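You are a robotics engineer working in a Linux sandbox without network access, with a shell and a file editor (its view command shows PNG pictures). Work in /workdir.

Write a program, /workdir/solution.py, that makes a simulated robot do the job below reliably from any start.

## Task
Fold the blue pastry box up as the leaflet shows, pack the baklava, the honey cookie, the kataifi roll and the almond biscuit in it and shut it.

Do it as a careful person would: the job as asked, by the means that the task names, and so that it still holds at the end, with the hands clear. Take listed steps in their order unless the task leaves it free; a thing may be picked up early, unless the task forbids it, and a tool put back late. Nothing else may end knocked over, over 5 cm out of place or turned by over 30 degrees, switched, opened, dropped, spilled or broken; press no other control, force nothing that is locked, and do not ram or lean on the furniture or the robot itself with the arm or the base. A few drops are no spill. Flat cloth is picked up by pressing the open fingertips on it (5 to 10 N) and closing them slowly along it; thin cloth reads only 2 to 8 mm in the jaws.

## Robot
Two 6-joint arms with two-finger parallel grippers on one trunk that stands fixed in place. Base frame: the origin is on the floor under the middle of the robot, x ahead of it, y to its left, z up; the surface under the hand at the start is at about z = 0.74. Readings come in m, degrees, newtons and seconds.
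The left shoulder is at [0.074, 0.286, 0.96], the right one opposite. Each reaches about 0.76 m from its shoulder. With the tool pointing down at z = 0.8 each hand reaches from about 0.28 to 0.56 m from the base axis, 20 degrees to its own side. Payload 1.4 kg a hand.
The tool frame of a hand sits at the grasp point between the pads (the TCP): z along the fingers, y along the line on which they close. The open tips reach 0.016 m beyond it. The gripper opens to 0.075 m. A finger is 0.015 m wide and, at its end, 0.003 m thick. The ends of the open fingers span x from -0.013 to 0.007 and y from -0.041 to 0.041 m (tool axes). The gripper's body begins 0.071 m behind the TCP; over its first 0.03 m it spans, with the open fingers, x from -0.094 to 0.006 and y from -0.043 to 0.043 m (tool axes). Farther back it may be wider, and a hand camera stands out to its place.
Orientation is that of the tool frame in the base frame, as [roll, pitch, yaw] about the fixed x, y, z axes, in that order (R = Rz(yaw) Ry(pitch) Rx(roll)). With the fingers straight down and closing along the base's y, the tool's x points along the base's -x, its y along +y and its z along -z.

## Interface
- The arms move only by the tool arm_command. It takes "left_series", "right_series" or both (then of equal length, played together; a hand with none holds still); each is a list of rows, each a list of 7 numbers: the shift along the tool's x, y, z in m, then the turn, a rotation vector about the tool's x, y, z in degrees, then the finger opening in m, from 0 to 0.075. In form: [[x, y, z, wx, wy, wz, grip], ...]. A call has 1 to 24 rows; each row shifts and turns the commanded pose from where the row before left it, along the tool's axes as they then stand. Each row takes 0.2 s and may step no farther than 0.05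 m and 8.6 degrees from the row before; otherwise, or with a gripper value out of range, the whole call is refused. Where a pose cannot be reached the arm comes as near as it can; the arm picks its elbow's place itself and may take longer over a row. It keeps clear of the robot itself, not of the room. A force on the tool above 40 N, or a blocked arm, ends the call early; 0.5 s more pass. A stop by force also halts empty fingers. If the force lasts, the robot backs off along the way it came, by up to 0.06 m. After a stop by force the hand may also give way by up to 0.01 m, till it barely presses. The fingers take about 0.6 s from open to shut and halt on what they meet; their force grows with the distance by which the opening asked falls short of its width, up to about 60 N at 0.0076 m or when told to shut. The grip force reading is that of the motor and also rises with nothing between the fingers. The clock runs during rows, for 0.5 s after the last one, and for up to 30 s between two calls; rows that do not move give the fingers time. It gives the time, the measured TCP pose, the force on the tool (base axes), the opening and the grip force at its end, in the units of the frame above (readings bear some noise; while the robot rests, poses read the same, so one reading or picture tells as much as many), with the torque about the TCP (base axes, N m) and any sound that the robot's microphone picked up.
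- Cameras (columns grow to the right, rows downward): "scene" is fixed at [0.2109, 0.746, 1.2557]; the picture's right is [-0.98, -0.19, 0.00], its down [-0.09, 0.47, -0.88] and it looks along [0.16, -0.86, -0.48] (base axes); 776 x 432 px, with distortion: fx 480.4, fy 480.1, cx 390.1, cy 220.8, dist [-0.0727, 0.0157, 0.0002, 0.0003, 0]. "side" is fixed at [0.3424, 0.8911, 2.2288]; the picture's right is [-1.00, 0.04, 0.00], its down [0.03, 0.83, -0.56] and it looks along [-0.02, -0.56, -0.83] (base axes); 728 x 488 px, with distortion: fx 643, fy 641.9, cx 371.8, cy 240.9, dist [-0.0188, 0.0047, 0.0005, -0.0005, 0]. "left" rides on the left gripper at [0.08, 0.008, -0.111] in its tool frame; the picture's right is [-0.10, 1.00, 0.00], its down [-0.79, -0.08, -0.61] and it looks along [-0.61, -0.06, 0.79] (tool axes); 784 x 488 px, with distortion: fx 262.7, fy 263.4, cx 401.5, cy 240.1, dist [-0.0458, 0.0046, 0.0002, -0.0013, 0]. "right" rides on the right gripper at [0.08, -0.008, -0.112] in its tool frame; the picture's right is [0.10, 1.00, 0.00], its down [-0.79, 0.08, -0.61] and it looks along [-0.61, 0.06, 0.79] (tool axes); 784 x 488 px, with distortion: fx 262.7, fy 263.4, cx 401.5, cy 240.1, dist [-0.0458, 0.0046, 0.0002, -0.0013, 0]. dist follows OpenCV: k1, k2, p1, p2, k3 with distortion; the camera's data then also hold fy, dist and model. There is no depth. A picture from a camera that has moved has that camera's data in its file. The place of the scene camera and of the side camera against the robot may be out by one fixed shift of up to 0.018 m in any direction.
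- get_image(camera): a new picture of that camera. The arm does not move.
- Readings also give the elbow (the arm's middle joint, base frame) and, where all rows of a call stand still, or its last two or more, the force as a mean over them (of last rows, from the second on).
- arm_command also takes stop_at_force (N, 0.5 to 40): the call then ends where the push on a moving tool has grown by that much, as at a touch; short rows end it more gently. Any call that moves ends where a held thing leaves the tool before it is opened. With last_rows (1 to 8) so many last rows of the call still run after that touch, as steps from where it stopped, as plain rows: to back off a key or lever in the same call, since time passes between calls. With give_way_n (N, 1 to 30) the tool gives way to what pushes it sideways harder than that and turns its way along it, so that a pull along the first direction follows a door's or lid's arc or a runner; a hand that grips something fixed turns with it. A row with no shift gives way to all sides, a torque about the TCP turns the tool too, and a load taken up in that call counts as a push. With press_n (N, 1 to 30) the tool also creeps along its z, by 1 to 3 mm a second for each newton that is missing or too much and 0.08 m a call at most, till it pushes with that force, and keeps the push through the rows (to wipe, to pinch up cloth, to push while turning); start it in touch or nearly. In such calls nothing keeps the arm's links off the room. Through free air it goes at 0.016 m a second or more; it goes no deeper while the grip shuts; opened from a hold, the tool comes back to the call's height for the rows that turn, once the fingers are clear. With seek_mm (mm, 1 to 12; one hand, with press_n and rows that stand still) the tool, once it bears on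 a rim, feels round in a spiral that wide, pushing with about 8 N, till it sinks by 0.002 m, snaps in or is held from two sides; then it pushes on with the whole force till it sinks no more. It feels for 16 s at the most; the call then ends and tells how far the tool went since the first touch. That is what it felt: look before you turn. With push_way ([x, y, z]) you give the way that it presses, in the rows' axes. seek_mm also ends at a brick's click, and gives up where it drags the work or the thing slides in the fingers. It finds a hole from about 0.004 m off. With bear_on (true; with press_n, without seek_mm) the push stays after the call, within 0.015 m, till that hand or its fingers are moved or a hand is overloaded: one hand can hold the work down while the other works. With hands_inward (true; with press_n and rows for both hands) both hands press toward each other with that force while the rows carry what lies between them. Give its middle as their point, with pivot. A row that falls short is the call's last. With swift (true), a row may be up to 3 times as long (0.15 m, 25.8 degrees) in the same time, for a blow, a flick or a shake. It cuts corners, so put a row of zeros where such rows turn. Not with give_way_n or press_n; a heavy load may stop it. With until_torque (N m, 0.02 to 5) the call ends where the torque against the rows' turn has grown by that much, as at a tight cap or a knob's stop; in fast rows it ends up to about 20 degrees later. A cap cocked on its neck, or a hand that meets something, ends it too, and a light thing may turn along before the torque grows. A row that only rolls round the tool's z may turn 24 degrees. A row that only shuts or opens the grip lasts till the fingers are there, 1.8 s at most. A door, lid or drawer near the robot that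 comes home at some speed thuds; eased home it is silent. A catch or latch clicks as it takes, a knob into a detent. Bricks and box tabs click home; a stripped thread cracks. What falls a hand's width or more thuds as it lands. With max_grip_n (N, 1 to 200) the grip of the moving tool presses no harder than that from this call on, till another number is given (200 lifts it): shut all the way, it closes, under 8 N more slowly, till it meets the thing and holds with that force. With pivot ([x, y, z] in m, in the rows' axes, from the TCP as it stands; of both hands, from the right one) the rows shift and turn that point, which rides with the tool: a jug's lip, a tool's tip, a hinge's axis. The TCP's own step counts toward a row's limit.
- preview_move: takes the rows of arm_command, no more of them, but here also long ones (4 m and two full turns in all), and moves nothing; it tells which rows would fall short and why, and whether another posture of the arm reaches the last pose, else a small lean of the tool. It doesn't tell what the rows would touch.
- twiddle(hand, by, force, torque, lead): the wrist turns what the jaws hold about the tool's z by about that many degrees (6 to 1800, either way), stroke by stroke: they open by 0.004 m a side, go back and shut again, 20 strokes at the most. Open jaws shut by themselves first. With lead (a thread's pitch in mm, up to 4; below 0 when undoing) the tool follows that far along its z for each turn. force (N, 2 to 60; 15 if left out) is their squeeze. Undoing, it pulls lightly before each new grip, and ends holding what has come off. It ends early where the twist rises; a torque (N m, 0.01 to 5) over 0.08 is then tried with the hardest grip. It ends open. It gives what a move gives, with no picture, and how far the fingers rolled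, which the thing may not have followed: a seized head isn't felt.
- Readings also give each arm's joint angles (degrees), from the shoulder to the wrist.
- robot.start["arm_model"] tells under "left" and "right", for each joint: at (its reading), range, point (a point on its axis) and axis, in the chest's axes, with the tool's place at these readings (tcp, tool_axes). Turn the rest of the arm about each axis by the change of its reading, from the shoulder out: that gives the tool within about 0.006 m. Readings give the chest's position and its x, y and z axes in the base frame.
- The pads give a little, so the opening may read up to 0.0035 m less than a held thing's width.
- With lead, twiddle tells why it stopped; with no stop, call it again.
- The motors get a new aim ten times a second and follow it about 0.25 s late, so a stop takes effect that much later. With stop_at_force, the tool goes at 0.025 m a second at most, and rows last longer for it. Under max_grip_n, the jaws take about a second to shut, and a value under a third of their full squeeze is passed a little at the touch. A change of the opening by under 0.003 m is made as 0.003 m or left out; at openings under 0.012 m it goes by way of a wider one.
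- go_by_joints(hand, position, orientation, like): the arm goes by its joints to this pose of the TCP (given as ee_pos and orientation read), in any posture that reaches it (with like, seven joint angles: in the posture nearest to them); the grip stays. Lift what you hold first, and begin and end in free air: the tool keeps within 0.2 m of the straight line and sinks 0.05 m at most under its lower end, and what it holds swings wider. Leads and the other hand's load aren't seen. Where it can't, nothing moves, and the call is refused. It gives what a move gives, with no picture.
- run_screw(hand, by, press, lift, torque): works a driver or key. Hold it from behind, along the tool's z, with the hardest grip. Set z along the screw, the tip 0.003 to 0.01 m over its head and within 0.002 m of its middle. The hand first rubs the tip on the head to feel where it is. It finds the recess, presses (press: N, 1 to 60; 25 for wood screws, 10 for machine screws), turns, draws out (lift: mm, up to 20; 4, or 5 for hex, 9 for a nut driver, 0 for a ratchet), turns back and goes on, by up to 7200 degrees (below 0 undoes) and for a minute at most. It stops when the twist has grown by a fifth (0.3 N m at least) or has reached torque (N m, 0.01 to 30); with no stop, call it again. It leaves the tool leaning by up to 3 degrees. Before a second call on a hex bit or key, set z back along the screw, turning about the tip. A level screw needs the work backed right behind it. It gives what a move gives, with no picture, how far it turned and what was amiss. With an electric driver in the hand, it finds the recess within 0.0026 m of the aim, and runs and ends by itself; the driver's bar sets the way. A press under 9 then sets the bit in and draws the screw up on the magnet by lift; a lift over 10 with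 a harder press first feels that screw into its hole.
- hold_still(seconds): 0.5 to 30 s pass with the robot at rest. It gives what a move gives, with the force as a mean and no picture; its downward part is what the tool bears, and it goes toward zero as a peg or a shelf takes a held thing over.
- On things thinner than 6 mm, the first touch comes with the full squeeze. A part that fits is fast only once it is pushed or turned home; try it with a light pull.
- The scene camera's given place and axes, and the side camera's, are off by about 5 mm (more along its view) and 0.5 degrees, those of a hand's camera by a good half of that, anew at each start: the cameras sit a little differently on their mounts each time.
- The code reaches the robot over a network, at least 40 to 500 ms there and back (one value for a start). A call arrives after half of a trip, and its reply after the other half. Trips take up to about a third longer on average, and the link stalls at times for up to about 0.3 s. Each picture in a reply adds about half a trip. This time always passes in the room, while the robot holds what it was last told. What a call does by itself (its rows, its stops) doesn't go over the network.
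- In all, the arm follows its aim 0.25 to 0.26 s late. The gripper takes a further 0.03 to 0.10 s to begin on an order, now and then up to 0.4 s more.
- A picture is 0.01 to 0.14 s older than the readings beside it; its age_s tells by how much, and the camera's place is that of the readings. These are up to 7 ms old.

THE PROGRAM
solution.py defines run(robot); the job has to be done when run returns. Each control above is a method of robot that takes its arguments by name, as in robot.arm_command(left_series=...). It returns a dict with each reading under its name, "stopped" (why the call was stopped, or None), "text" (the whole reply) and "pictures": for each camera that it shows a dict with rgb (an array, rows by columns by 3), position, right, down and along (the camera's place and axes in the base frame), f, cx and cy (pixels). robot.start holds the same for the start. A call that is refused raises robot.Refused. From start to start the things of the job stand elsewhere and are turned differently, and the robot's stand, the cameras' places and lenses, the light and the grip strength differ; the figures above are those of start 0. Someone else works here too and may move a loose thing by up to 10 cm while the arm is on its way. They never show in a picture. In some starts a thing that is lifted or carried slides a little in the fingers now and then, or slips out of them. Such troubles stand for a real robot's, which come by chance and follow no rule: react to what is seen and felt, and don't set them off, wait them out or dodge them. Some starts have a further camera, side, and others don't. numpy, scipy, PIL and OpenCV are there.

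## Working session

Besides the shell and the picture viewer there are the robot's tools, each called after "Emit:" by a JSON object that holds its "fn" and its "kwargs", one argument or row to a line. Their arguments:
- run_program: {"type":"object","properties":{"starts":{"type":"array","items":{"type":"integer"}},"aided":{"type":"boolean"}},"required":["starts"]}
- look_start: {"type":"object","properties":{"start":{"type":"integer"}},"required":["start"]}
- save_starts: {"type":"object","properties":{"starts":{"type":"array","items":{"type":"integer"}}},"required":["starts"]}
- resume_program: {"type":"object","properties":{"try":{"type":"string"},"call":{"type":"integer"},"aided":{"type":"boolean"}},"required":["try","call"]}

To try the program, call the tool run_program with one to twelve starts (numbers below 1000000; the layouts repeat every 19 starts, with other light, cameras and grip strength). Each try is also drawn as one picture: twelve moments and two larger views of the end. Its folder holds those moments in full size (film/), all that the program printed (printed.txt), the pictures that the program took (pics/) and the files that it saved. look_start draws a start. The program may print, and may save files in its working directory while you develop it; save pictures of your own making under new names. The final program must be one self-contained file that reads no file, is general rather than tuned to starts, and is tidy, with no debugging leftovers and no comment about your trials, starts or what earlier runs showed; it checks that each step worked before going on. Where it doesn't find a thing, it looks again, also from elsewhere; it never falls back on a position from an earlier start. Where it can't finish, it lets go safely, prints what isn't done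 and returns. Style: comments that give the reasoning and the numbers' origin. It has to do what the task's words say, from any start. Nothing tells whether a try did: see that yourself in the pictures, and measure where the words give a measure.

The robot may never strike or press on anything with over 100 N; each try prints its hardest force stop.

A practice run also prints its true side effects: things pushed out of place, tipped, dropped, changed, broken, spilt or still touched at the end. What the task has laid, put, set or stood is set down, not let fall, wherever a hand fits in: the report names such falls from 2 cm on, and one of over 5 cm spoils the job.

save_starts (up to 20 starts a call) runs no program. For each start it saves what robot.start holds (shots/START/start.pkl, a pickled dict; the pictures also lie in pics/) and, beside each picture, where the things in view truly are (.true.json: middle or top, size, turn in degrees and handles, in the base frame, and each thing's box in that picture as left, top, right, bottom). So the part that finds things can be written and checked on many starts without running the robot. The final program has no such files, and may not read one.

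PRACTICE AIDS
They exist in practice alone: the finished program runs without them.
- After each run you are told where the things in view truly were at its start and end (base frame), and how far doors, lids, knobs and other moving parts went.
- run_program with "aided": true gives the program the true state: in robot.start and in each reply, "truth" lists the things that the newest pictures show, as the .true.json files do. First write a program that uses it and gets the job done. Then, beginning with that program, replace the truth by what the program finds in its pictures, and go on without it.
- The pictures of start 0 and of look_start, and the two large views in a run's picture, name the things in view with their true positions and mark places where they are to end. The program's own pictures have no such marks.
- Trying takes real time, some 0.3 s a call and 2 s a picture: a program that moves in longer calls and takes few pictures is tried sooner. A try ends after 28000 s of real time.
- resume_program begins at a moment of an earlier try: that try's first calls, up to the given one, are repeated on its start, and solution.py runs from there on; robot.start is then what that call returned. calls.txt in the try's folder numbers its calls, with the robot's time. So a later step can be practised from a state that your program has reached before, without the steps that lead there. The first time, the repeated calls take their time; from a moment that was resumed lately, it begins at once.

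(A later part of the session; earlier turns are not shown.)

```bash
cd /workdir/src; cat p1_arms.py
```

```text
"""Fold the blue pastry box, pack the four pastries in it and shut it.

The arms are soft and their readings are degrees off, so the program first
calibrates both against the flat blank, whose outline is known. From then on
it keeps a jointed model of the carton, fits it to the hand cameras' pictures
after every fold, and repeats a fold that did not take.

Lengths are in m, forces in N and angles in degrees unless a name says rad.
Places on the carton are (u, v, z) from the middle of its floor: u to the right
end, v towards the lid, z up. Moves are written for the right hand and end;
the left hand's are their mirror image.
"""
import itertools
import re
from functools import partial

import cv2
import numpy as np
from scipy import ndimage
from scipy.spatial.transform import Rotation


class Trouble(Exception):
    """A step did not go as planned."""


# ---------------------------------------------------------------- geometry

U, V, Z = np.eye(3)
DOWN = np.diag([-1.0, 1.0, -1.0])       # fingers down, closing along the base's y


def exp(vector):
    return cv2.Rodrigues(np.asarray(vector, float))[0]


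def log(matrix):
    return Rotation.from_matrix(matrix).as_rotvec()


def rot(axis, degrees):
    return exp(np.radians(degrees) * axis)


def cos_sin(degrees):
    return np.cos(np.radians(degrees)), np.sin(np.radians(degrees))


def skew(a):
    return np.array([[0, -a[2], a[1]], [a[2], 0, -a[0]], [-a[1], a[0], 0]])


def wrap(degrees, period=360):
    return (degrees + period / 2) % period - period / 2


def steps(start, end, size):
    """Even steps of at most that size, without the start and with the end."""
    return np.linspace(start, end, max(1, int(abs(end - start) / size + 0.999)) + 1)[1:]


def tool(yaw=0, pitch=0, roll=0):
    """A hand's attitude in the base frame. At yaw 0 its camera is on the robot's
    side; pitch leans it towards its camera and roll towards one finger."""
    return rot(Z, yaw) @ rot(V, -pitch) @ rot(U, roll) @ DOWN


def lean(yaw=0, pitch=0, roll=0):
    """As tool(), in the carton's frame: yaw 0 closes along u, yaw 90 along v."""
    return rot(Z, 90) @ tool(yaw, pitch, roll)


def face(yaw, roll, pitch):
    """As lean(), but the fingers' flat faces stay parallel to a level crease."""
    return lean(yaw, 0, roll) @ rot(V, -pitch)


# -------------------------------------------------------------------- arms

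JOINTS = [0, 1, 3, 4, 5, 6]             # the readings' third joint never moves
LINK_WEIGHTS = 9.81 * np.array([1.24, 0.85, 0.46, 0.35, 0.55])

# How this type of arm gives way, from shoulder to wrist, measured against the
# hand cameras: the motors' stiffness (N m/rad), the bending behind the encoders
# (rad/N m), the gears' play (rad) and the lag by friction (rad).
STIFFNESS = np.array([80, 80, 80, 10, 10, 10.0])
BENDING = np.array([0, 0.002, 0.0015, 0.012, 0.013, 0.01])
PLAY = np.array([0.003, 0.0005, 0.0005, 0.001, 0.001, 0.001])
LAG = np.radians([0.22, 0.7, 0.45, 0.45, 0.38, 0.36])

# The expected size of what calibration finds: joint offsets, the shoulder's
# shift and turn, the camera's shift and turn, further bending, further play.
ARM_SPREAD = np.r_[0.03, 0.04, 0.04, 0.06, 0.05, 0.04, [0.012] * 6, [0.003] * 3,
                   [0.005] * 3, [0.001] * 3, [0.004] * 3, [0.002] * 6]

GIVE = 15                               # a hand's attitude may be out by this much at a joint limit
PAD = (-0.002, 0, 0.007)                # the middle of the fingers' grip, tool axes


def reading_pose(reply, name):
    turn = Rotation.from_euler('xyz', reply[name + '_orientation'], degrees=True)
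    return np.array(reply[name + '_ee_pos']), turn.as_matrix()


def camera_axes(picture):
    a, _, b = np.linalg.svd(np.array([picture[k] for k in ('right', 'down', 'along')]).T)
    return a @ b


class Arm:
    """One arm's kinematics, as read and as calibrated, and what it was last told."""

    def __init__(self, start, side):
        self.side, self.name = side, 'right' if side > 0 else 'left'
        model, chest = start['arm_model'][self.name], np.array(start['chest axes'])
        self.q0 = np.radians(model['at'])[JOINTS]
        self.limits = np.radians(model['range'])[JOINTS]
        self.points = np.array(model['point'])[JOINTS] @ chest + start['chest position']
        axes = np.array(model['axis'])[JOINTS] @ chest
        self.axes = axes / np.linalg.norm(axes, axis=1)[:, None]
        a, _, b = np.linalg.svd((np.array(model['tool_axes']) @ chest).T)
        self.tcp0 = np.array(model['tcp']) @ chest + start['chest position'], a @ b
        p, R = reading_pose(start, self.name)
        picture = start['pictures'][self.name]
        self.mount = R.T @ (picture['position'] - p), R.T @ camera_axes(picture)
        self.errors = np.zeros(len(ARM_SPREAD))
        self.q, self.heading = None, np.zeros(6)
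        self.read(start)
        self.restart(start)

    def chain(self, q):
        """The TCP's pose by the readings, and a point and axis of each joint."""
        R, t, points, axes = np.eye(3), np.zeros(3), [], []
        for point, axis, angle in zip(self.points, self.axes, q - self.q0):
            points.append(R @ point + t)
            axes.append(R @ axis)
            R = R @ exp(axis * angle)
            t = points[-1] - R @ point
        return R @ self.tcp0[0] + t, R @ self.tcp0[1], np.array(points), np.array(axes)

    def jacobian(self, q, at=None):
        p, _, points, axes = self.chain(q)
        return np.vstack([np.cross(axes, (p if at is None else at) - points).T, axes.T])

    def weight_torques(self, q):
        p, R, P, axes = self.chain(q)
        middles = np.vstack([(P[1:4] + P[2:5]) / 2, P[5], p + R @ [-0.04, 0, -0.1]])
        torques = np.zeros(6)
        for j in range(1, 6):
            moment = LINK_WEIGHTS[j - 1:] @ (middles[j - 1:] - P[j])
            torques[j] = axes[j, 1] * moment[0] - axes[j, 0] * moment[1]
        return torques

    def true_pose(self, q, heading):
        """Where the TCP really is at these readings; heading tells on which side
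        of its play each joint lies."""
        e = self.errors
        bent = (BENDING + e[18:24]) * self.weight_torques(q) - (PLAY + e[24:]) * heading
        p, R = self.chain(q + e[:6] + bent)[:2]
        turn = exp(e[9:12])
        return self.points[0] + e[6:9] + turn @ (p - self.points[0]), turn @ R

    def camera(self, q, heading):
        p, R = self.true_pose(q, heading)
        return (p + R @ (self.mount[0] + self.errors[12:15]),
                R @ exp(self.errors[15:18]) @ self.mount[1])

    def camera_slopes(self, q, heading):
        """How the camera's pose changes with each of the calibrated errors."""
        t, R = self.camera(q, heading)[0], self.true_pose(q, heading)[1]
        J = self.jacobian(q + self.errors[:6], t)
        shoulder = np.eye(6)
        shoulder[:3, 3:] = -skew(t - self.points[0])
        return np.hstack([J, shoulder, np.kron(np.eye(2), R), J * self.weight_torques(q), -J * heading])

    def within(self, q, degrees):
        return np.clip(q, self.limits[:, 0] + np.radians(degrees), self.limits[:, 1] - np.radians(degrees))

    def solve(self, way, q):
        """The readings near q that truly give this waypoint, and the degrees left to
        the nearest joint limit. At a limit the hand's attitude gives way, not its
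        place, and the margin is minus the degrees by which it does."""
        weights = np.repeat([1, 0.02], 3)
        for _ in range(30):
            p, R = self.true_pose(q, self.heading)
            p = p + R @ way.offset()
            miss, J = np.r_[way.point - p, log(way.turn @ R.T)], self.jacobian(q, p) * weights[:, None]
            for _ in range(2):          # the second time without the joints that are at a limit
                step = np.linalg.solve(J.T @ J + 1e-5 * np.eye(6), J.T @ (weights * miss))
                J[:, abs(self.within(q + 1e-3 * step, 3) - q) < 1e-12] = 0
            q, last = self.within(q + step * 0.4 / max(0.4, abs(step).max()), 3), q
            if abs(q - last).max() < 5e-4:
                break
        room = min((q - self.limits[:, 0]).min(), (self.limits[:, 1] - q).min())
        return q, np.degrees(room - np.linalg.norm(miss[3:]) - 50 * np.linalg.norm(miss[:3])) - 3

    def read(self, reply):
        """The angles come in tenths of a degree; the finer TCP reading refines them."""
        q = np.radians(reply[self.name + '_joint angles'])[JOINTS]
        J, miss = self.jacobian(q)[:3], reply[self.name + '_ee_pos'] - self.chain(q)[0]
        q = q + np.linalg.solve(J.T @ J + np.eye(6) / 36, J.T @ miss)
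        if self.q is not None:
            self.heading = np.clip(self.heading + (q - self.q) / 0.004, -1, 1)
        self.q, self.width = q, reply[self.name + '_gripper_width']
        self.squeeze = reply[self.name + '_gripper_force']
        self.force = np.array(reply[self.name + '_contact_force'])

    def restart(self, reply):
        """Go on from the measured pose, as the robot itself does after a stop."""
        self.told, self.aim, self.lead = reading_pose(reply, self.name), self.q, np.zeros(6)
        self.way = Way(self, *self.true_pose(self.q, self.heading),
                       np.clip(self.width, 0, 0.075), spot=(0, 0, 0))

    def order(self, way, q):
        """The pose to ask for: beyond the aim by the joints' lag, and by as much as
        the arm gives way under the force that it is to exert."""
        self.lead = np.clip(self.lead + 8 * (q - self.aim), -LAG, LAG)
        self.aim, self.way = q, way
        torques = self.jacobian(q).T @ np.r_[way.force, np.cross(way.turn @ way.offset(), way.force)]
        q = q + self.lead + torques * (1 / STIFFNESS + BENDING)
        return self.chain(self.within(q, 1.3))[:2]      # the robot keeps 1 degree off its limits

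    def miss(self):
        """From where the hand should be to where it is."""
        p, R = self.true_pose(self.q, self.heading)
        return p + R @ self.way.offset() - self.way.point


class Way:
    """A waypoint: a spot of the hand is at a point and pushes there with a force.

    The spot is on the inner face of finger -1 or +1, or midway between them (0);
    unless given, it is at the fingers' lowest corner. The way there takes at
    least so many rows."""

    def __init__(self, arm, point, turn, gap, finger=0, force=(0, 0, 0), spot=None, rows=1):
        self.arm, self.turn, self.gap, self.finger = arm, turn, gap, finger
        self.point, self.force = np.array(point, float), np.array(force, float)
        self.spot, self.rows = spot, rows

    def but(self, **changes):
        return Way(**{**vars(self), **changes})

    def offset(self):
        spot = self.spot
        if spot is None:        # the tip is 9 mm wide, with corners of 2 mm radius
            down = -self.turn[2] * [1, 0, 1]
            down /= np.linalg.norm(down)
            spot = [0.0015 + np.clip(0.02 * down[0], -0.003, 0.003), 0, 0.014] + 0.002 * down
        return spot + self.finger * self.gap / 2 * V

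    def tcp(self):
        return self.point - self.turn @ self.offset()

    def after(self, last):
        """The rows that lead here: at most 45 mm, 8 degrees and 4 N each."""
        start = last.tcp() + last.turn @ last.but(finger=self.finger, spot=self.spot).offset()
        turn, shift, push = log(self.turn @ last.turn.T), self.point - start, self.force - last.force
        sizes = [np.linalg.norm(a) / b for a, b in (
            (shift, 0.045), (self.tcp() - last.tcp(), 0.045), (turn, np.radians(8)), (push, 4))]
        count = max(self.rows, int(max(sizes) + 0.9999))
        return [self.but(point=start + shift * t, turn=exp(turn * t) @ last.turn, rows=1,
                         gap=last.gap + (self.gap - last.gap) * t, force=last.force + push * t)
                for t in np.arange(1, count + 1) / count]


def trace(arm, ways):
    """The rows through these waypoints with their joint angles, and the least margin."""
    path, least = [(arm.way, arm.aim)], 180
    for way in ways:
        for row in way.after(path[-1][0]):
            q, margin = arm.solve(row, path[-1][1])
            path.append((row, q))
            least = min(least, margin)
            if least < -GIVE:
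                break
    return path[1:], least


class Rig:
    """Moves both arms along waypoints and takes pictures."""

    def __init__(self, robot):
        self.robot, self.clicks, self.grip_limit = robot, 0, {}
        self.arms = {side: Arm(robot.start, side) for side in (1, -1)}

    def take(self, reply):
        self.reply = reply
        for arm in self.arms.values():
            arm.read(reply)
        self.clicks += ''.join(re.findall('heard:.*', reply['text'])).count('click')

    def wait(self, seconds):
        self.take(self.robot.hold_still(seconds=seconds))

    def move(self, *ways, **options):
        """Each hand goes through its own of these waypoints, both at the same time."""
        paths = {}
        for arm in self.arms.values():
            own = [way for way in ways if way.arm is arm]
            if own:
                paths[arm], margin = trace(arm, own)
                if margin < -GIVE:
                    raise Trouble('the %s arm cannot reach' % arm.name)
        count, done = max(map(len, paths.values())), 0
        while done < count:
            done += self.play(paths, done, count, options)

    def play(self, paths, first, count, options):
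        """Sends one call's worth of the paths and tells how many waypoints it did."""
        series, index = {arm: [] for arm in paths}, []
        for i in range(first, count):
            if len(index) > 18:         # leaves room to split the next row up
                break
            shifts = {}
            for arm, path in paths.items():
                (p0, R0), gap = arm.told, arm.way.gap
                p, R = arm.told = arm.order(*path[min(i, len(path) - 1)])
                shifts[arm] = R0.T @ (p - p0), log(R0.T @ R), gap
            parts = 1 + int(max(max(np.linalg.norm(shift) / 0.049, np.linalg.norm(turn) / np.radians(8.5))
                                for shift, turn, _ in shifts.values()))
            for j in range(parts):
                index.append(i)
                for arm, (shift, turn, gap) in shifts.items():
                    gap = np.clip(gap + (arm.way.gap - gap) * (j + 1) / parts, 0, 0.075)
                    series[arm].append(np.r_[exp(-turn * j / parts) @ shift / parts,
                                             np.degrees(turn) / parts, gap].tolist())
        self.take(self.robot.arm_command(**{arm.name + '_series': rows for arm, rows in series.items()},
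                                         **options))
        if self.reply['stopped']:
            return self.resume(paths, index) - first
        if 'out of reach' in self.reply['text']:
            raise Trouble('an arm fell short')
        return index[-1] + 1 - first

    def resume(self, paths, index):
        """After a stop both hands are slack. If it only came because a flap slid out
        of the fingers, both take up their aims again and the move goes on."""
        for arm in self.arms.values():
            paths.setdefault(arm, [(arm.way, arm.aim)])
            arm.restart(self.reply)
        row = re.search(r'stopped in row (\d+).*left the tool', self.reply['text'])
        if not row:
            raise Trouble('a move was stopped')
        return index[int(row.group(1)) - 1]
```

```bash
cd /workdir/src; cat p2_carton.py
```

```text
# ------------------------------------------------------------------ carton

HALF_CARD = 0.0008                      # the board is 1.6 mm thick


def end_panel(name, side):
    return '%s %s' % ('right' if side > 0 else 'left', name)


def list_panels():
    """For each panel its parent, a point and the direction of its crease, and its
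    outline in the flat blank, as measured in rectified pictures of it."""
    def whole(half):
        return half + [(-u, v) for u, v in half[::-1]]

    panels = {
        'floor': (None, (0, 0), U, whole([(0.1005, -0.0535), (0.1005, 0.0535)])),
        'front': ('floor', (0, -0.0535), -U, whole([(0.0983, -0.0535), (0.0983, -0.1031)])),
        'back': ('floor', (0, 0.0535), U, whole([(0.0983, 0.0535), (0.0983, 0.1034)])),
        'lid': ('back', (0, 0.1034), U, whole([(0.0925, 0.1034), (0.0925, 0.2079)])),
        'tuck': ('lid', (0, 0.2079), U, whole([(0.088, 0.2079), (0.0876, 0.2348), (0.082, 0.2458),
                                               (0.0709, 0.2522)]))}
    ear = [(0.0983, 0.0555), (0.1473, 0.058), (0.1473, 0.086), (0.1223, 0.1002), (0.0983, 0.1016)]
    ends = {
        'outer': ('floor', [(0.1005, -0.0535), (0.1508, -0.0535), (0.1508, 0.0535), (0.1005, 0.0535)]),
        'top': ('outer', [(0.1508, -0.052), (0.1556, -0.052), (0.1556, 0.052), (0.1508, 0.052)]),
        'inner': ('top', [(0.1556, -0.0513), (0.2041, -0.048), (0.2041, 0.048), (0.1556, 0.0513)]),
        'front ear': ('front', [(u, -v) for u, v in ear]),
        'back ear': ('back', ear),
        'wing': ('lid', [(0.0925, 0.1055), (0.1008, 0.1073), (0.1115, 0.1148), (0.1212, 0.1268),
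                         (0.1339, 0.1509), (0.1337, 0.1888), (0.0925, 0.2034)])}
    for side in (1, -1):
        for name, (parent, outline) in ends.items():
            panels[end_panel(name, side)] = (parent if parent in panels else end_panel(parent, side),
                                             (side * outline[0][0], 0), -side * V,
                                             [(side * u, v) for u, v in outline])
    return panels


PANELS = list_panels()
NAMES = list(PANELS)
OUTLINES = [np.c_[outline, np.zeros(len(outline))] for *_, outline in PANELS.values()]


def edge_samples():
    """Points every 5 mm along all panels' edges, the edges' directions and panels."""
    points, along, owner = [], [], []
    for i, outline in enumerate(OUTLINES):
        for a, b in zip(outline, np.roll(outline, -1, 0)):
            length = np.linalg.norm(b - a)
            count = int(length / 0.005)
            for t in (np.arange(count) + 0.5) / max(count, 1):
                points.append(a + (b - a) * t)
                along.append((b - a) / length)
                owner.append(i)
    return np.array(points), np.array(along), np.array(owner)


def carried_by():
    """Row i marks the creases that move panel i."""
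    moved = np.eye(len(NAMES), dtype=bool)
    for i, (parent, *_) in enumerate(PANELS.values()):
        if parent:
            moved[i] |= moved[NAMES.index(parent)]
    return moved


EDGE_POINTS, EDGE_ALONG, EDGE_OWNER = edge_samples()
CARRIED = carried_by()


class Carton:
    """The carton's place on the table and the angle of each crease."""

    def __init__(self, place, yaw, angles=None):
        self.place, self.yaw = np.array(place, float), yaw
        self.angles = dict(angles or dict.fromkeys(NAMES, 0.0))

    def copy(self):
        return Carton(self.place, self.yaw, self.angles)

    @property
    def axes(self):
        """Yaw 0 has the lid pointing away from the robot."""
        return rot(Z, self.yaw - 90)

    def frames(self):
        """The shift and turn that take each panel from the flat blank to its place."""
        frames = {None: (self.place + HALF_CARD * Z, self.axes)}
        for name, (parent, (u, v), axis, _) in PANELS.items():
            (p, R), hinge = frames[parent], np.array([u, v, 0])
            turned = R @ rot(axis, self.angles[name])
            frames[name] = p + (R - turned) @ hinge, turned
        return [frames[name] for name in NAMES]

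    def corners(self):
        return [p + outline @ R.T for (p, R), outline in zip(self.frames(), OUTLINES)]

    def edges(self):
        """Points every 15 mm along the panels' edges, as (u, v, z)."""
        shifts, turns = (np.array(part)[EDGE_OWNER] for part in zip(*self.frames()))
        return (shifts + np.einsum('nij,nj->ni', turns, EDGE_POINTS) - self.place)[::3] @ self.axes


# ---------------------------------------------------------------- pictures

class View:
    """A hand camera's picture, freed of distortion and sorted by colour."""

    def __init__(self, robot, arm):
        picture = robot.get_image(camera=arm.name)['pictures'][arm.name]
        self.arm, self.q, self.heading = arm, arm.q, arm.heading
        self.lens = np.array([[picture['f'], 0, picture['cx']], [0, picture['fy'], picture['cy']], [0, 0, 1]])
        self.rgb = cv2.undistort(picture['rgb'], self.lens, np.array(picture['dist'], float))
        self.locate()

    def locate(self):
        self.place, self.axes = self.arm.camera(self.q, self.heading)

    def project(self, points):
        inside = (points - self.place) @ self.axes
        return inside[..., :2] / np.maximum(inside[..., 2:], 0.01) @ self.lens[:2, :2] + self.lens[:2, 2]

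    def colours(self):
        """Per pixel: how blue it is (the card reads about +0.2, wood -0.25 and grey
        things -0.1), its brightness against the wood's, and red less blue."""
        rgb = cv2.GaussianBlur(self.rgb.astype(np.float32), (0, 0), 0.7)
        total, warmth = rgb.sum(2), rgb[..., 0] - rgb[..., 2]
        blue = -warmth / (total + 30)
        wood = total[blue < -0.18]
        return np.dstack([blue, total / (np.median(wood) if wood.size > 1000 else 300), warmth])


def is_card(colours):
    return colours[..., 0] > 0.03


def is_wood(colours):
    return colours[..., 0] < -0.18


def is_background(colours):
    """Wood, or anything light; the hands are dark grey and may hide the card."""
    return is_wood(colours) | ((colours[..., 0] < 0) & (colours[..., 1] > 0.6))


def sample(image, pixels):
    pixels = pixels.astype(np.float32)
    return cv2.remap(image, pixels[..., 0], pixels[..., 1], cv2.INTER_LINEAR)


def silhouette(carton, view, shrink=1):
    mask = np.zeros(view.rgb[::shrink, ::shrink].shape[:2], np.uint8)
    for corners in carton.corners():
        pixels = np.clip(view.project(corners) / shrink, -4000, 4000)
        cv2.fillConvexPoly(mask, np.round(pixels * 8).astype(np.int32), 1, shift=3)
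    return mask


class Fit:
    """Fits the carton's outline to the border between blue and background.

    The unknowns are the carton's x, y and yaw, its crease angles, and each
    camera's own error; each has a prior of the given spread."""

    def __init__(self, carton, views, shift, yaw, angles, camera=(0.0007, 0.15)):
        self.carton, self.views = carton.copy(), views
        self.colours = [view.colours() for view in views]
        self.evidence = [(is_card(c) * 1.0 - is_background(c))[::4, ::4] for c in self.colours]
        self.spread = np.r_[shift, shift, np.radians(yaw), np.radians([angles[n] for n in NAMES[1:]]),
                            np.tile(np.repeat([camera[0], np.radians(camera[1])], 3), len(views))]
        self.moved = np.zeros(len(self.spread))

    def apply(self, step):
        self.moved = self.moved + step
        self.carton.place[:2] += step[:2]
        self.carton.yaw += np.degrees(step[2])
        for name, change in zip(NAMES[1:], step[3:]):
            self.carton.angles[name] += np.degrees(change)
        for view, change in zip(self.views, step[len(NAMES) + 2:].reshape(-1, 6)):
            view.place, view.axes = view.place + change[:3], exp(change[3:]) @ view.axes

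    def overlap(self):
        """Blue pixels less background pixels within the outline, at quarter size."""
        return sum(float((silhouette(self.carton, view, 4) * evidence).sum())
                   for view, evidence in zip(self.views, self.evidence))

    def scan(self, unknown, changes):
        """Tries these changes of one unknown and keeps the one that overlaps best."""
        unit, scores = np.eye(len(self.spread))[unknown], []
        for change in changes:
            self.apply(unit * change)
            scores.append(self.overlap() - 8 * min(abs(self.moved[unknown] / self.spread[unknown]), 3))
            self.apply(-unit * change)
        self.apply(unit * changes[np.argmax(scores)])

    def narrow(self, shift, yaw, angle):
        """Centres the priors on what the scans found, with these spreads at most."""
        self.moved[:] = 0
        limits = np.r_[shift, shift, np.radians([yaw] + [angle] * (len(NAMES) - 1))]
        self.spread[:len(limits)] = np.minimum(self.spread[:len(limits)], limits)

    def outline(self, index):
        """The outline's points in a view, their outward normals, and how far they
        move along these with each unknown."""
        view, frames = self.views[index], self.carton.frames()
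        shifts, turns = (np.array(part)[EDGE_OWNER] for part in zip(*frames))
        points = shifts + np.einsum('nij,nj->ni', turns, EDGE_POINTS)
        # Cut edges show the brown flutes, so the blue ends with the near face.
        normal = turns[:, :, 2]
        points += HALF_CARD * normal * np.sign(((view.place - points) * normal).sum(1))[:, None]
        pixels = view.project(points)
        along = view.project(points + 1e-3 * np.einsum('nij,nj->ni', turns, EDGE_ALONG)) - pixels
        out = along[:, ::-1] * [1, -1] / (np.linalg.norm(along, axis=1)[:, None] + 1e-9)
        mask = silhouette(self.carton, view).astype(np.float32)
        cover = sample(mask, pixels[:, None] + out[:, None] * np.array([[-7], [-3], [3], [7]]))
        out *= np.where(cover[:, 2] > cover[:, 1], -1, 1)[:, None]
        inside = (points - view.place) @ view.axes
        keep = ((abs(cover[:, 1] - cover[:, 2]) > 0.9) & (abs(cover[:, 0] - cover[:, 3]) > 0.9)
                & (inside[:, 2] > 0.03) & (abs(pixels / mask.shape[::-1] - 0.5) < 0.485).all(1))
        points, pixels, out, inside = points[keep], pixels[keep], out[keep], inside[keep]
        scaled = out @ view.lens[:2, :2] / inside[:, 2:]
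        pull = np.c_[scaled, -(scaled * inside[:, :2]).sum(1) / inside[:, 2]] @ view.axes.T
        slopes = np.zeros((len(points), len(self.spread)))
        slopes[:, :2] = pull[:, :2]
        slopes[:, 2] = np.cross(points - self.carton.place, pull)[:, 2]
        for i, ((p, R), (_, (u, v), axis, _)) in enumerate(zip(frames, PANELS.values())):
            if i:
                moment = np.cross(points - p - R @ [u, v, 0], pull) @ (R @ axis)
                slopes[:, i + 2] = moment * CARRIED[EDGE_OWNER[keep], i]
        first = len(NAMES) + 2 + 6 * index
        slopes[:, first:first + 6] = -np.c_[pull, np.cross(points - view.place, pull)]
        return pixels, out, slopes

    def borders(self, index, pixels, out, reach):
        """How far out from each point the nearest true border lies (NaN if none)."""
        offsets = np.arange(-int(reach.max()) - 3, int(reach.max()) + 3.1, 0.5)
        line = sample(self.colours[index], pixels[:, None] + out[:, None] * offsets[:, None])
        distance = abs(offsets[6:-6]) / reach[:, None]
        rise = (line[:, 7:-5, 2] - line[:, 5:-7, 2]) * (1 - 0.4 * distance)
        rise *= is_card(line[:, :-12]) & is_background(line[:, 12:]) & (distance <= 1)
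        best = rise.argmax(1)
        ramp = line[np.arange(len(best))[:, None], best[:, None] + np.arange(13), 2]
        low, high = ramp[:, :2].mean(1)[:, None], ramp[:, -2:].mean(1)[:, None]
        found = offsets[best] - 0.25 + 0.5 * np.clip((high - ramp) / np.maximum(high - low, 1), 0, 1).sum(1)
        return np.where(rise.max(1) > 4, found, np.nan)

    def refine(self, shares=(1, 0.7, 0.45, 0.3, 0.15, 0.07, 0, 0)):
        """Each round searches a smaller share of the prior's range (3 to 45 pixels)."""
        prior = np.diag(self.spread ** -2.0)
        for share in shares:
            rows = [np.zeros((0, len(self.spread) + 2))]
            for index in range(len(self.views)):
                pixels, out, slopes = self.outline(index)
                if len(pixels):
                    reach = np.clip(2.5 * share * np.linalg.norm(slopes * self.spread, axis=1), 3, 45)
                    rows.append(np.c_[self.borders(index, pixels, out, reach), reach, slopes])
            rows = np.vstack(rows)
            rows = rows[np.isfinite(rows[:, 0])]
            found, scale, slopes = rows[:, 0], rows[:, 1] / 4, rows[:, 2:]
            step = np.zeros(len(self.spread))
            for _ in range(4):          # neighbours share their errors: count four as one
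                weights = 0.25 / (scale ** 2 + (found - slopes @ step) ** 2)
                self.information = slopes.T @ (slopes * weights[:, None])
                step = np.linalg.solve(self.information + prior, slopes.T @ (weights * found) - prior @ self.moved)
            self.apply(step)
        self.matches = int((abs(found - slopes @ step) < 1.2).sum())
        self.doubt = np.sqrt(np.diag(np.linalg.inv(self.information + prior)))
        return self

    def misfit(self):
        """The share of the outline's area that is plainly background, or that is
        blue just outside it."""
        wrong = area = 0
        for view, evidence in zip(self.views, self.evidence):
            mask = silhouette(self.carton, view, 4)
            core, rim, ring = (f(mask, np.ones((n, n))) > 0 for f, n in
                               ((cv2.erode, 3), (cv2.dilate, 3), (cv2.dilate, 9)))
            wrong += (core & (evidence < 0)).sum() + (ring & ~rim & (evidence > 0)).sum()
            area += (core & (evidence != 0)).sum()
        return (wrong + 1) / (area + 1)
```

```bash
cd /workdir/src; cat p3_survey.py p4_bench.py
```

```text
# ------------------------------------------------- calibration and the table

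CELL = 0.005                            # of the table's map
GRID = np.stack(np.meshgrid(np.arange(0, 0.9, CELL), np.arange(-0.7, 0.7, CELL), indexing='ij'), -1)


def on_table(view, image, height):
    """An image's values at the map's cells, and which cells the view covers."""
    points = np.dstack([GRID, np.full(GRID.shape[:2], height)])
    pixels = view.project(points)
    covered = (abs(pixels / image.shape[1::-1] - 0.5) < 0.49).all(2) & ((points - view.place) @ view.axes[:, 2] > 0.03)
    return sample(image, pixels), covered


def paint(polygons, origin, shape):
    """A map of this shape with the polygons filled in."""
    mask = np.zeros(shape, np.uint8)
    for corners in polygons:
        cells = (corners[:, :2] - origin)[:, ::-1] / CELL
        cv2.fillConvexPoly(mask, np.round(cells * 8).astype(np.int32), 1, shift=3)
    return mask


def find_blank(views, height):
    """Slides and turns the blank's outline over the blue seen on the table."""
    votes = np.zeros(GRID.shape[:2], np.float32)
    for view in views:
        colours, covered = on_table(view, view.colours(), height)
        votes += covered * (is_card(colours) * 1.0 - is_background(colours))
    best, half = (0, None), 54
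    for yaw in range(-180, 180, 5):
        shape = paint(Carton((0, 0, 0), yaw).corners(), -half * CELL, (2 * half + 1,) * 2)
        scores = cv2.matchTemplate(np.pad(np.clip(votes / 2, -1, 1), half), shape.astype(np.float32), cv2.TM_CCORR)
        cell = np.unravel_index(scores.argmax(), scores.shape)
        if scores.max() / shape.sum() > max(best[0], 0.35):
            best = scores.max() / shape.sum(), Carton([*GRID[cell], height], yaw)
    return best[1]


class Calibration:
    """Finds both arms' errors from pictures of the flat blank.

    Each picture gives its camera's pose against the blank. The errors, the
    table's height and the blank's places are then solved for together."""

    def __init__(self, arms):
        self.arms, self.height = arms, 0.74
        self.cartons, self.sights = [], []

    def add(self, carton, views, doubt):
        """Takes in views of the blank at one place; doubt is how far off (m and degrees)
        the cameras may be so far. Tells whether most of each camera's views agreed."""
        self.cartons.append(carton)
        for share in (1, 0.4):          # what failed is tried again with the better calibration
            for view in views:
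                if not any(view is sight[0] for sight in self.sights):
                    self.sight(carton, view, share * doubt[0], share * doubt[1])
            misses = self.solve()
            self.sights = [sight for sight, miss in zip(self.sights, misses) if miss < 100]
        agreed = [view.arm.side for view, seen, *_ in self.sights if seen is carton]
        return min(agreed.count(1), agreed.count(-1)) >= 0.3 * len(views)

    def sight(self, carton, view, shift, turn):
        view.locate()
        fit = Fit(carton, [view], 0.4 * shift, 0.4 * turn, dict.fromkeys(NAMES, 0.2), (shift, turn))
        for unknown, size in 2 * list(enumerate([shift, shift, np.radians(turn)])):
            fit.scan(unknown, np.linspace(-2, 2, 13) * size)
        fit.moved[:] = 0
        if fit.refine().misfit() < 0.04 and fit.matches > 70:
            # The model of the arm leaves about 0.4 mm and 0.12 degrees unexplained.
            noise = np.linalg.inv(fit.information[-6:, -6:] + np.eye(6)) + np.diag(np.repeat([4e-4, 2e-3], 3) ** 2)
            self.sights.append((view, carton, fit.carton.axes.T @ (view.place - fit.carton.place),
                                fit.carton.axes.T @ view.axes, np.linalg.inv(np.linalg.cholesky(noise))))

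    def solve(self):
        """Returns each sight's squared miss, in units of its noise."""
        count = len(ARM_SPREAD)
        prior = np.r_[ARM_SPREAD, ARM_SPREAD, 0.01, np.ones(3 * len(self.cartons))] ** -2.0
        for patience in (1e4, 300, 40, 15, 15):
            now = np.r_[self.arms[1].errors, self.arms[-1].errors, self.height - 0.74, np.zeros(3 * len(self.cartons))]
            matrix, vector, misses = np.diag(prior), -prior * now, []
            for view, carton, place, axes, whiten in self.sights:
                view.locate()
                miss = whiten @ np.r_[carton.place + carton.axes @ place - view.place,
                                      log(carton.axes @ axes @ view.axes.T)]
                slopes = np.zeros((6, len(prior)))
                first, own = count * (view.arm.side < 0), 2 * count + 1 + 3 * self.cartons.index(carton)
                slopes[:, first:first + count] = view.arm.camera_slopes(view.q, view.heading)
                slopes[:3, [own, own + 1, 2 * count]] = -np.eye(3)
                slopes[:, own + 2] = -np.r_[np.cross(Z, carton.axes @ place), Z]
                misses.append(miss @ miss)
                slopes, weight = whiten @ slopes, 1 / (1 + misses[-1] / patience)
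                matrix, vector = matrix + weight * slopes.T @ slopes, vector + weight * slopes.T @ miss
            step = np.linalg.solve(matrix, vector)
            self.arms[1].errors += step[:count]
            self.arms[-1].errors += step[count:2 * count]
            self.height += step[2 * count]
            for carton, (x, y, yaw) in zip(self.cartons, step[2 * count + 1:].reshape(-1, 3)):
                carton.place = np.r_[carton.place[:2] + [x, y], self.height]
                carton.yaw += np.degrees(yaw)
        for arm in self.arms.values():
            arm.way = Way(arm, *arm.true_pose(arm.aim, arm.heading), arm.way.gap, spot=(0, 0, 0))
        return misses


class Table:
    """How far each cell of the table is from the things that have to stay put."""

    def __init__(self, views, carton):
        bare = seen = 0
        for view in views:
            view.locate()
            colours, covered = on_table(view, view.colours(), carton.place[2])
            bare = bare + (covered & is_wood(colours))
            seen = seen + (covered & (is_card(colours) | is_background(colours)))
        # A tall thing hides other cells in each view; only its foot is never wood.
        free = (bare > 0.3 * seen) | (cv2.dilate(paint(carton.corners(), GRID[0, 0], seen.shape), np.ones((5, 5))) > 0)
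        things = ndimage.binary_closing(ndimage.binary_opening(~free, np.ones((3, 3))), np.ones((9, 9)))
        # The blank may overhang the table's near edge, but not reach the robot's trunk.
        edge = np.argmax(free[:, abs(GRID[0, :, 1]) < 0.5].mean(1) > 0.7)
        things[:edge + 6] = False
        things[GRID[..., 0] < 0.08] = True
        self.room = CELL * (ndimage.distance_transform_edt(~things) - ndimage.distance_transform_edt(things))

    def clearance(self, points):
        """The least room around these points of the carton, for each of the POSES.
        Raised points have more, as the leaflet leans back by 15 degrees."""
        least = np.zeros(POSES.shape[:3])
        for k, yaw in enumerate(POSES[0, 0, :, 2]):
            places = POSES[:, :, k, None, :2] + (points @ rot(Z, yaw - 90).T)[:, :2]
            cells = np.clip(np.round((places - GRID[0, 0]) / CELL).astype(int), 0, np.array(self.room.shape) - 1)
            least[:, :, k] = (self.room[cells[..., 0], cells[..., 1]] + 0.25 * points[:, 2]).min(2)
        return least

    def route(self, carton, goal):
        """Poses from the carton's to the goal's cell that keep 2 cm clear where they can."""
        cost = 1 + (np.maximum(0.02 - self.clearance(carton.edges()), 0) / 0.005) ** 2
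        cost += (np.maximum(abs(POSES[..., 0] - 0.39) - 0.04, 0) / 0.05) ** 2       # the hands' best reach
        total = np.full(cost.shape, np.inf)
        for _ in range(150):
            total[goal] = 0
            total = cost + ndimage.minimum_filter(total, 3, mode=('nearest', 'nearest', 'wrap'))
        total[goal] = 0
        cells = [pose_cell(carton)]
        moves = np.array(list(np.ndindex(3, 3, 3))) - 1
        while cells[-1] != goal:
            near = cells[-1] + moves
            near = np.c_[np.clip(near[:, :2], 0, np.array(cost.shape[:2]) - 1), near[:, 2] % cost.shape[2]]
            left = abs(wrap(POSES[tuple(near.T)] - POSES[goal]) / POSE_STEP).sum(1)
            cells.append(tuple(near[np.argmin(total[tuple(near.T)] + 0.01 * left)]))
        return [POSES[cell] for cell in cells[1:] or cells]


POSE_STEP = np.array([0.01, 0.01, 5])
POSES = np.stack(np.meshgrid(np.arange(0.2, 0.6, 0.01), np.arange(-0.2, 0.205, 0.01), np.arange(-180, 180, 5),
                             indexing='ij'), -1)     # the carton's x, y and yaw


def pose_cell(carton):
    distance = abs(wrap(POSES - [*carton.place[:2], carton.yaw]) / POSE_STEP).sum(3)
    return np.unravel_index(distance.argmin(), distance.shape)


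# --------------------------------------------- looking at and sliding the carton

class Hand:
    """Makes one hand's waypoints from places on the carton, mirrored for the left."""

    def __init__(self, arm, carton):
        self.arm, self.side, self.carton = arm, arm.side, carton

    def way(self, point, turn, gap=0, finger=0, force=(0, 0, 0), **more):
        axes = self.carton.axes * [self.side, 1, 1]
        return Way(self.arm, self.carton.place + axes @ point, axes @ turn * [1, self.side, 1],
                   gap, finger * self.side, axes @ force, **more)

    def here(self, shift=(0, 0, 0), force=(0, 0, 0), **changes):
        axes, way = self.carton.axes * [self.side, 1, 1], self.arm.way
        return way.but(point=way.point + axes @ shift, force=axes @ force, **changes)

    def over_table(self, x, out, height, attitude, middle=0):
        """A waypoint in the base frame, so far out to the hand's own side."""
        mirror = np.diag([1, self.side, 1])
        return Way(self.arm, (x, middle - self.side * out, self.carton.place[2] + height),
                   mirror @ tool(*attitude) @ mirror, 0.075)

    def press(self, point, turn, force, gap=0, top=0.03):
        """Down onto a point, slowly for the last 8 mm, then bearing on it."""
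        way = self.way(point, turn, gap)
        return [way.but(point=way.point + top * Z), way.but(point=way.point + 0.008 * Z),
                way.but(rows=2), way.but(force=-force * Z)]


# Poses for calibration as (x, out, height, attitude): first from high up, to see
# the whole table, then low down in the attitudes that the folds need.
HIGH_POSES = [(0.33, 0.14, 0.23, (0, 0, 0)), (0.36, 0.14, 0.19, (60, 12, 0)), (0.42, 0.2, 0.2, (25, 25, -20)),
              (0.42, 0.34, 0.19, (0, 12, 0)), (0.34, 0.22, 0.21, (-35, 0, 10))]
LOW_POSES = [(0.33, 0.135, 0.11, (45, 10, 0)), (0.38, 0.13, 0.07, (0, 5, 5)), (0.39, 0.14, 0.07, (0, 25, 25)),
             (0.42, 0.15, 0.09, (0, 40, 0)), (0.4, 0.18, 0.09, (20, 10, -10)), (0.38, 0.11, 0.08, (90, 35, 0)),
             (0.41, 0.12, 0.11, (110, 30, -35)), (0.36, 0.12, 0.12, (80, 35, 15))]

TABLE_FRICTION = 0.45                   # of the card on the wood


class Bench:
    """Knows where the carton is and how it is folded, and slides it about."""

    def __init__(self, robot):
        self.robot, self.rig = robot, Rig(robot)
        self.move, self.wait = self.rig.move, self.rig.wait
        self.calibration = Calibration(self.rig.arms)
        self.carton, self.table = Carton((0.39, 0, self.calibration.height), 0), None
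        self.hands = {side: Hand(arm, self.carton) for side, arm in self.rig.arms.items()}
        self.angles = self.carton.angles

    def views(self, poses=(), middle=0):
        """Both cameras' pictures from each of these poses, or from where they are."""
        views = []
            if pose:
                self.move(*[hand.over_table(*pose, middle) for hand in self.hands.values()])
            views += [View(self.robot, arm) for arm in self.rig.arms.values()]
        return views

    def calibrate(self, poses, middle, doubt):
        """Calibrates on the flat blank; tries again if it is not found or was moved meanwhile."""
        for attempt in range(3):
            views = self.views([(x + 0.02 * attempt, *rest) for x, *rest in poses], middle)
            blank = find_blank(views, self.calibration.height)
            if blank and self.calibration.add(blank, views, doubt):
                self.carton.place, self.carton.yaw = blank.place.copy(), blank.yaw
                return views
        raise Trouble('the flat blank was not found')

    def survey(self):
        self.table = Table(self.calibrate(HIGH_POSES, 0, (0.02, 4)), self.carton)

    def fit(self, views, loose, reach):
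        """Fits the carton to the pictures, about so far from its last place; the loose
        creases may have any angle. Tells whether it fitted."""
        for view in views:
            view.locate()
        fit = Fit(self.carton, views, reach, 400 * reach, {name: 30 if name in loose else 3 for name in NAMES})
        for _ in range(1 if reach < 0.005 else 3):
            for unknown in range(3):
                fit.scan(unknown, np.linspace(-2, 2, 17) * fit.spread[unknown])
            for name in loose:
                fit.scan(NAMES.index(name) + 2, np.radians(np.arange(-48, 130, 6) - fit.carton.angles[name]))
        fit.narrow(0.004, 1.5, 6)
        if fit.refine().misfit() > 0.04 or fit.matches < 40:
            return False
        self.carton.place, self.carton.yaw = fit.carton.place, wrap(fit.carton.yaw)
        self.angles.update(fit.carton.angles)
        return True

    def glance(self, *loose):
        """Corrects the model from where the hands are, if they see enough of the carton."""
        return self.fit(self.views(), loose, 0.004)

    def inspect(self, *loose):
        """Looks at the carton from beside and above it, where the hands are clear of it in
        any state. If it is not where it was, it is sought up to 14 cm around."""
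        x, middle = max(self.carton.place[0] - 0.04, 0.3), np.clip(self.carton.place[1], -0.1, 0.1)
        views = self.views([(x + 0.05, 0.21, 0.18, (60, 10, 0)), (x, 0.19, 0.18, (0, 5, 0))], middle)
        if not any(self.fit(views, loose, reach) for reach in (0.008, 0.025, 0.07)):
            raise Trouble('the carton is not where or as it should be')

    def place(self, nearest, farthest, slope, yaws, around=()):
        """Slides the carton to where the hands can do the next fold: between two x at
        yaw 0 (the nearer shrinks by 2.2 mm a degree, the farther by slope), and within
        two yaws. Of those poses it takes one that is clear of other things, as are
        the points around it."""
        x, y, yaw = np.moveaxis(POSES, 3, 0)
        short = (np.maximum(nearest - 0.0022 * yaw - x, 0) + np.maximum(x - farthest + slope * yaw, 0)
                 + 0.002 * abs(yaw - np.clip(yaw, *yaws)))
        room = self.table.clearance(np.vstack([self.carton.edges(), *around]))
        score = np.minimum(room, 0.018) - 0.8 * short - 0.05 * abs(x - 0.395) - 0.0001 * abs(yaw) - 0.04 * abs(y)
        goal = np.unravel_index(score.argmax(), score.shape)
        for attempt in range(10):
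            if score[pose_cell(self.carton)] > score[goal] - 0.003 - 0.001 * attempt:
                return
            self.slide(self.table.route(self.carton, goal))
            self.inspect()
        raise Trouble('the carton cannot be slid into place')

    def tracks(self, hand, cartons):
        """For each spot and attitude, a fingertip's places on these cartons while in reach."""
        spots = [(0.175, 0)] if abs(self.angles[end_panel('outer', hand.side)]) < 45 else [(0.06, 0)]
        if self.angles['back'] < 5:
            spots = [(side * u, v) for side in (1, -1)
                     for u, v in ((0.175, 0), (0.12, -0.075), (0.11, 0.08), (0.11, 0.17), (0.05, 0.228), (0.04, -0.08))]
        tracks = []
        for u, v in spots:
            for attitude, nearest in (((90, 25, 0), 0.22), ((0, 25, 0), 0.34)):     # nearer, it would touch the trunk
                track, q = [], hand.arm.aim
                for carton in cartons:
                    way = hand.over_table(0, 0, 0, attitude).but(point=carton.place + carton.axes @ (hand.side * u, v, 0.002), gap=0)
                    q, margin = hand.arm.solve(way, q)
                    if margin < 0 or way.point[0] < nearest:
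                        break
                    track.append(way)
                tracks.append(track)
        return tracks

    def slide(self, route):
        """Both hands press a fingertip on the carton and take it along the route as far
        as they get in one stroke. One hand alone would slip before the carton turned."""
        cartons = [self.carton] + [Carton((x, y, self.carton.place[2]), yaw) for x, y, yaw in route[:14]]
        best = (2, None)
        for pair in itertools.product(*[self.tracks(self.hands[side], cartons) for side in (1, -1)]):
            apart = np.array([left.point[1] - right.point[1] for right, left in zip(*pair)])
            count = int(np.cumprod(apart > 0.18).sum())
            if count and count + apart[:count].min() > best[0]:
                best = count + apart[:count].min(), [track[:count] for track in pair]
        if not best[1]:
            raise Trouble('the hands do not reach the carton')
        push, down, along, up = 3, [], [], []
        for first, *rest in best[1]:
            down += [first.but(point=first.point + height * Z) for height in (0.1, 0.03, 0.008)]
            along += [first.but(rows=2), first.but(force=-push * Z)]
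            for last, way in zip([first] + rest, rest):
                ahead = (way.point - last.point) / max(np.linalg.norm(way.point - last.point), 0.008)
                along.append(way.but(force=(push + 2) * TABLE_FRICTION * ahead - push * Z, rows=2))
            # As the push fades, the soft wrists pull the carton the last of the way.
            along += [way.but(force=-push * Z, rows=2), way.but(rows=4)]
            up += [way.but(point=way.point + height * Z) for height in (0.005, 0.1)]
        for ways in (down, along, up):
            self.move(*ways)
        self.carton.place, self.carton.yaw = cartons[len(rest)].place, cartons[len(rest)].yaw
```

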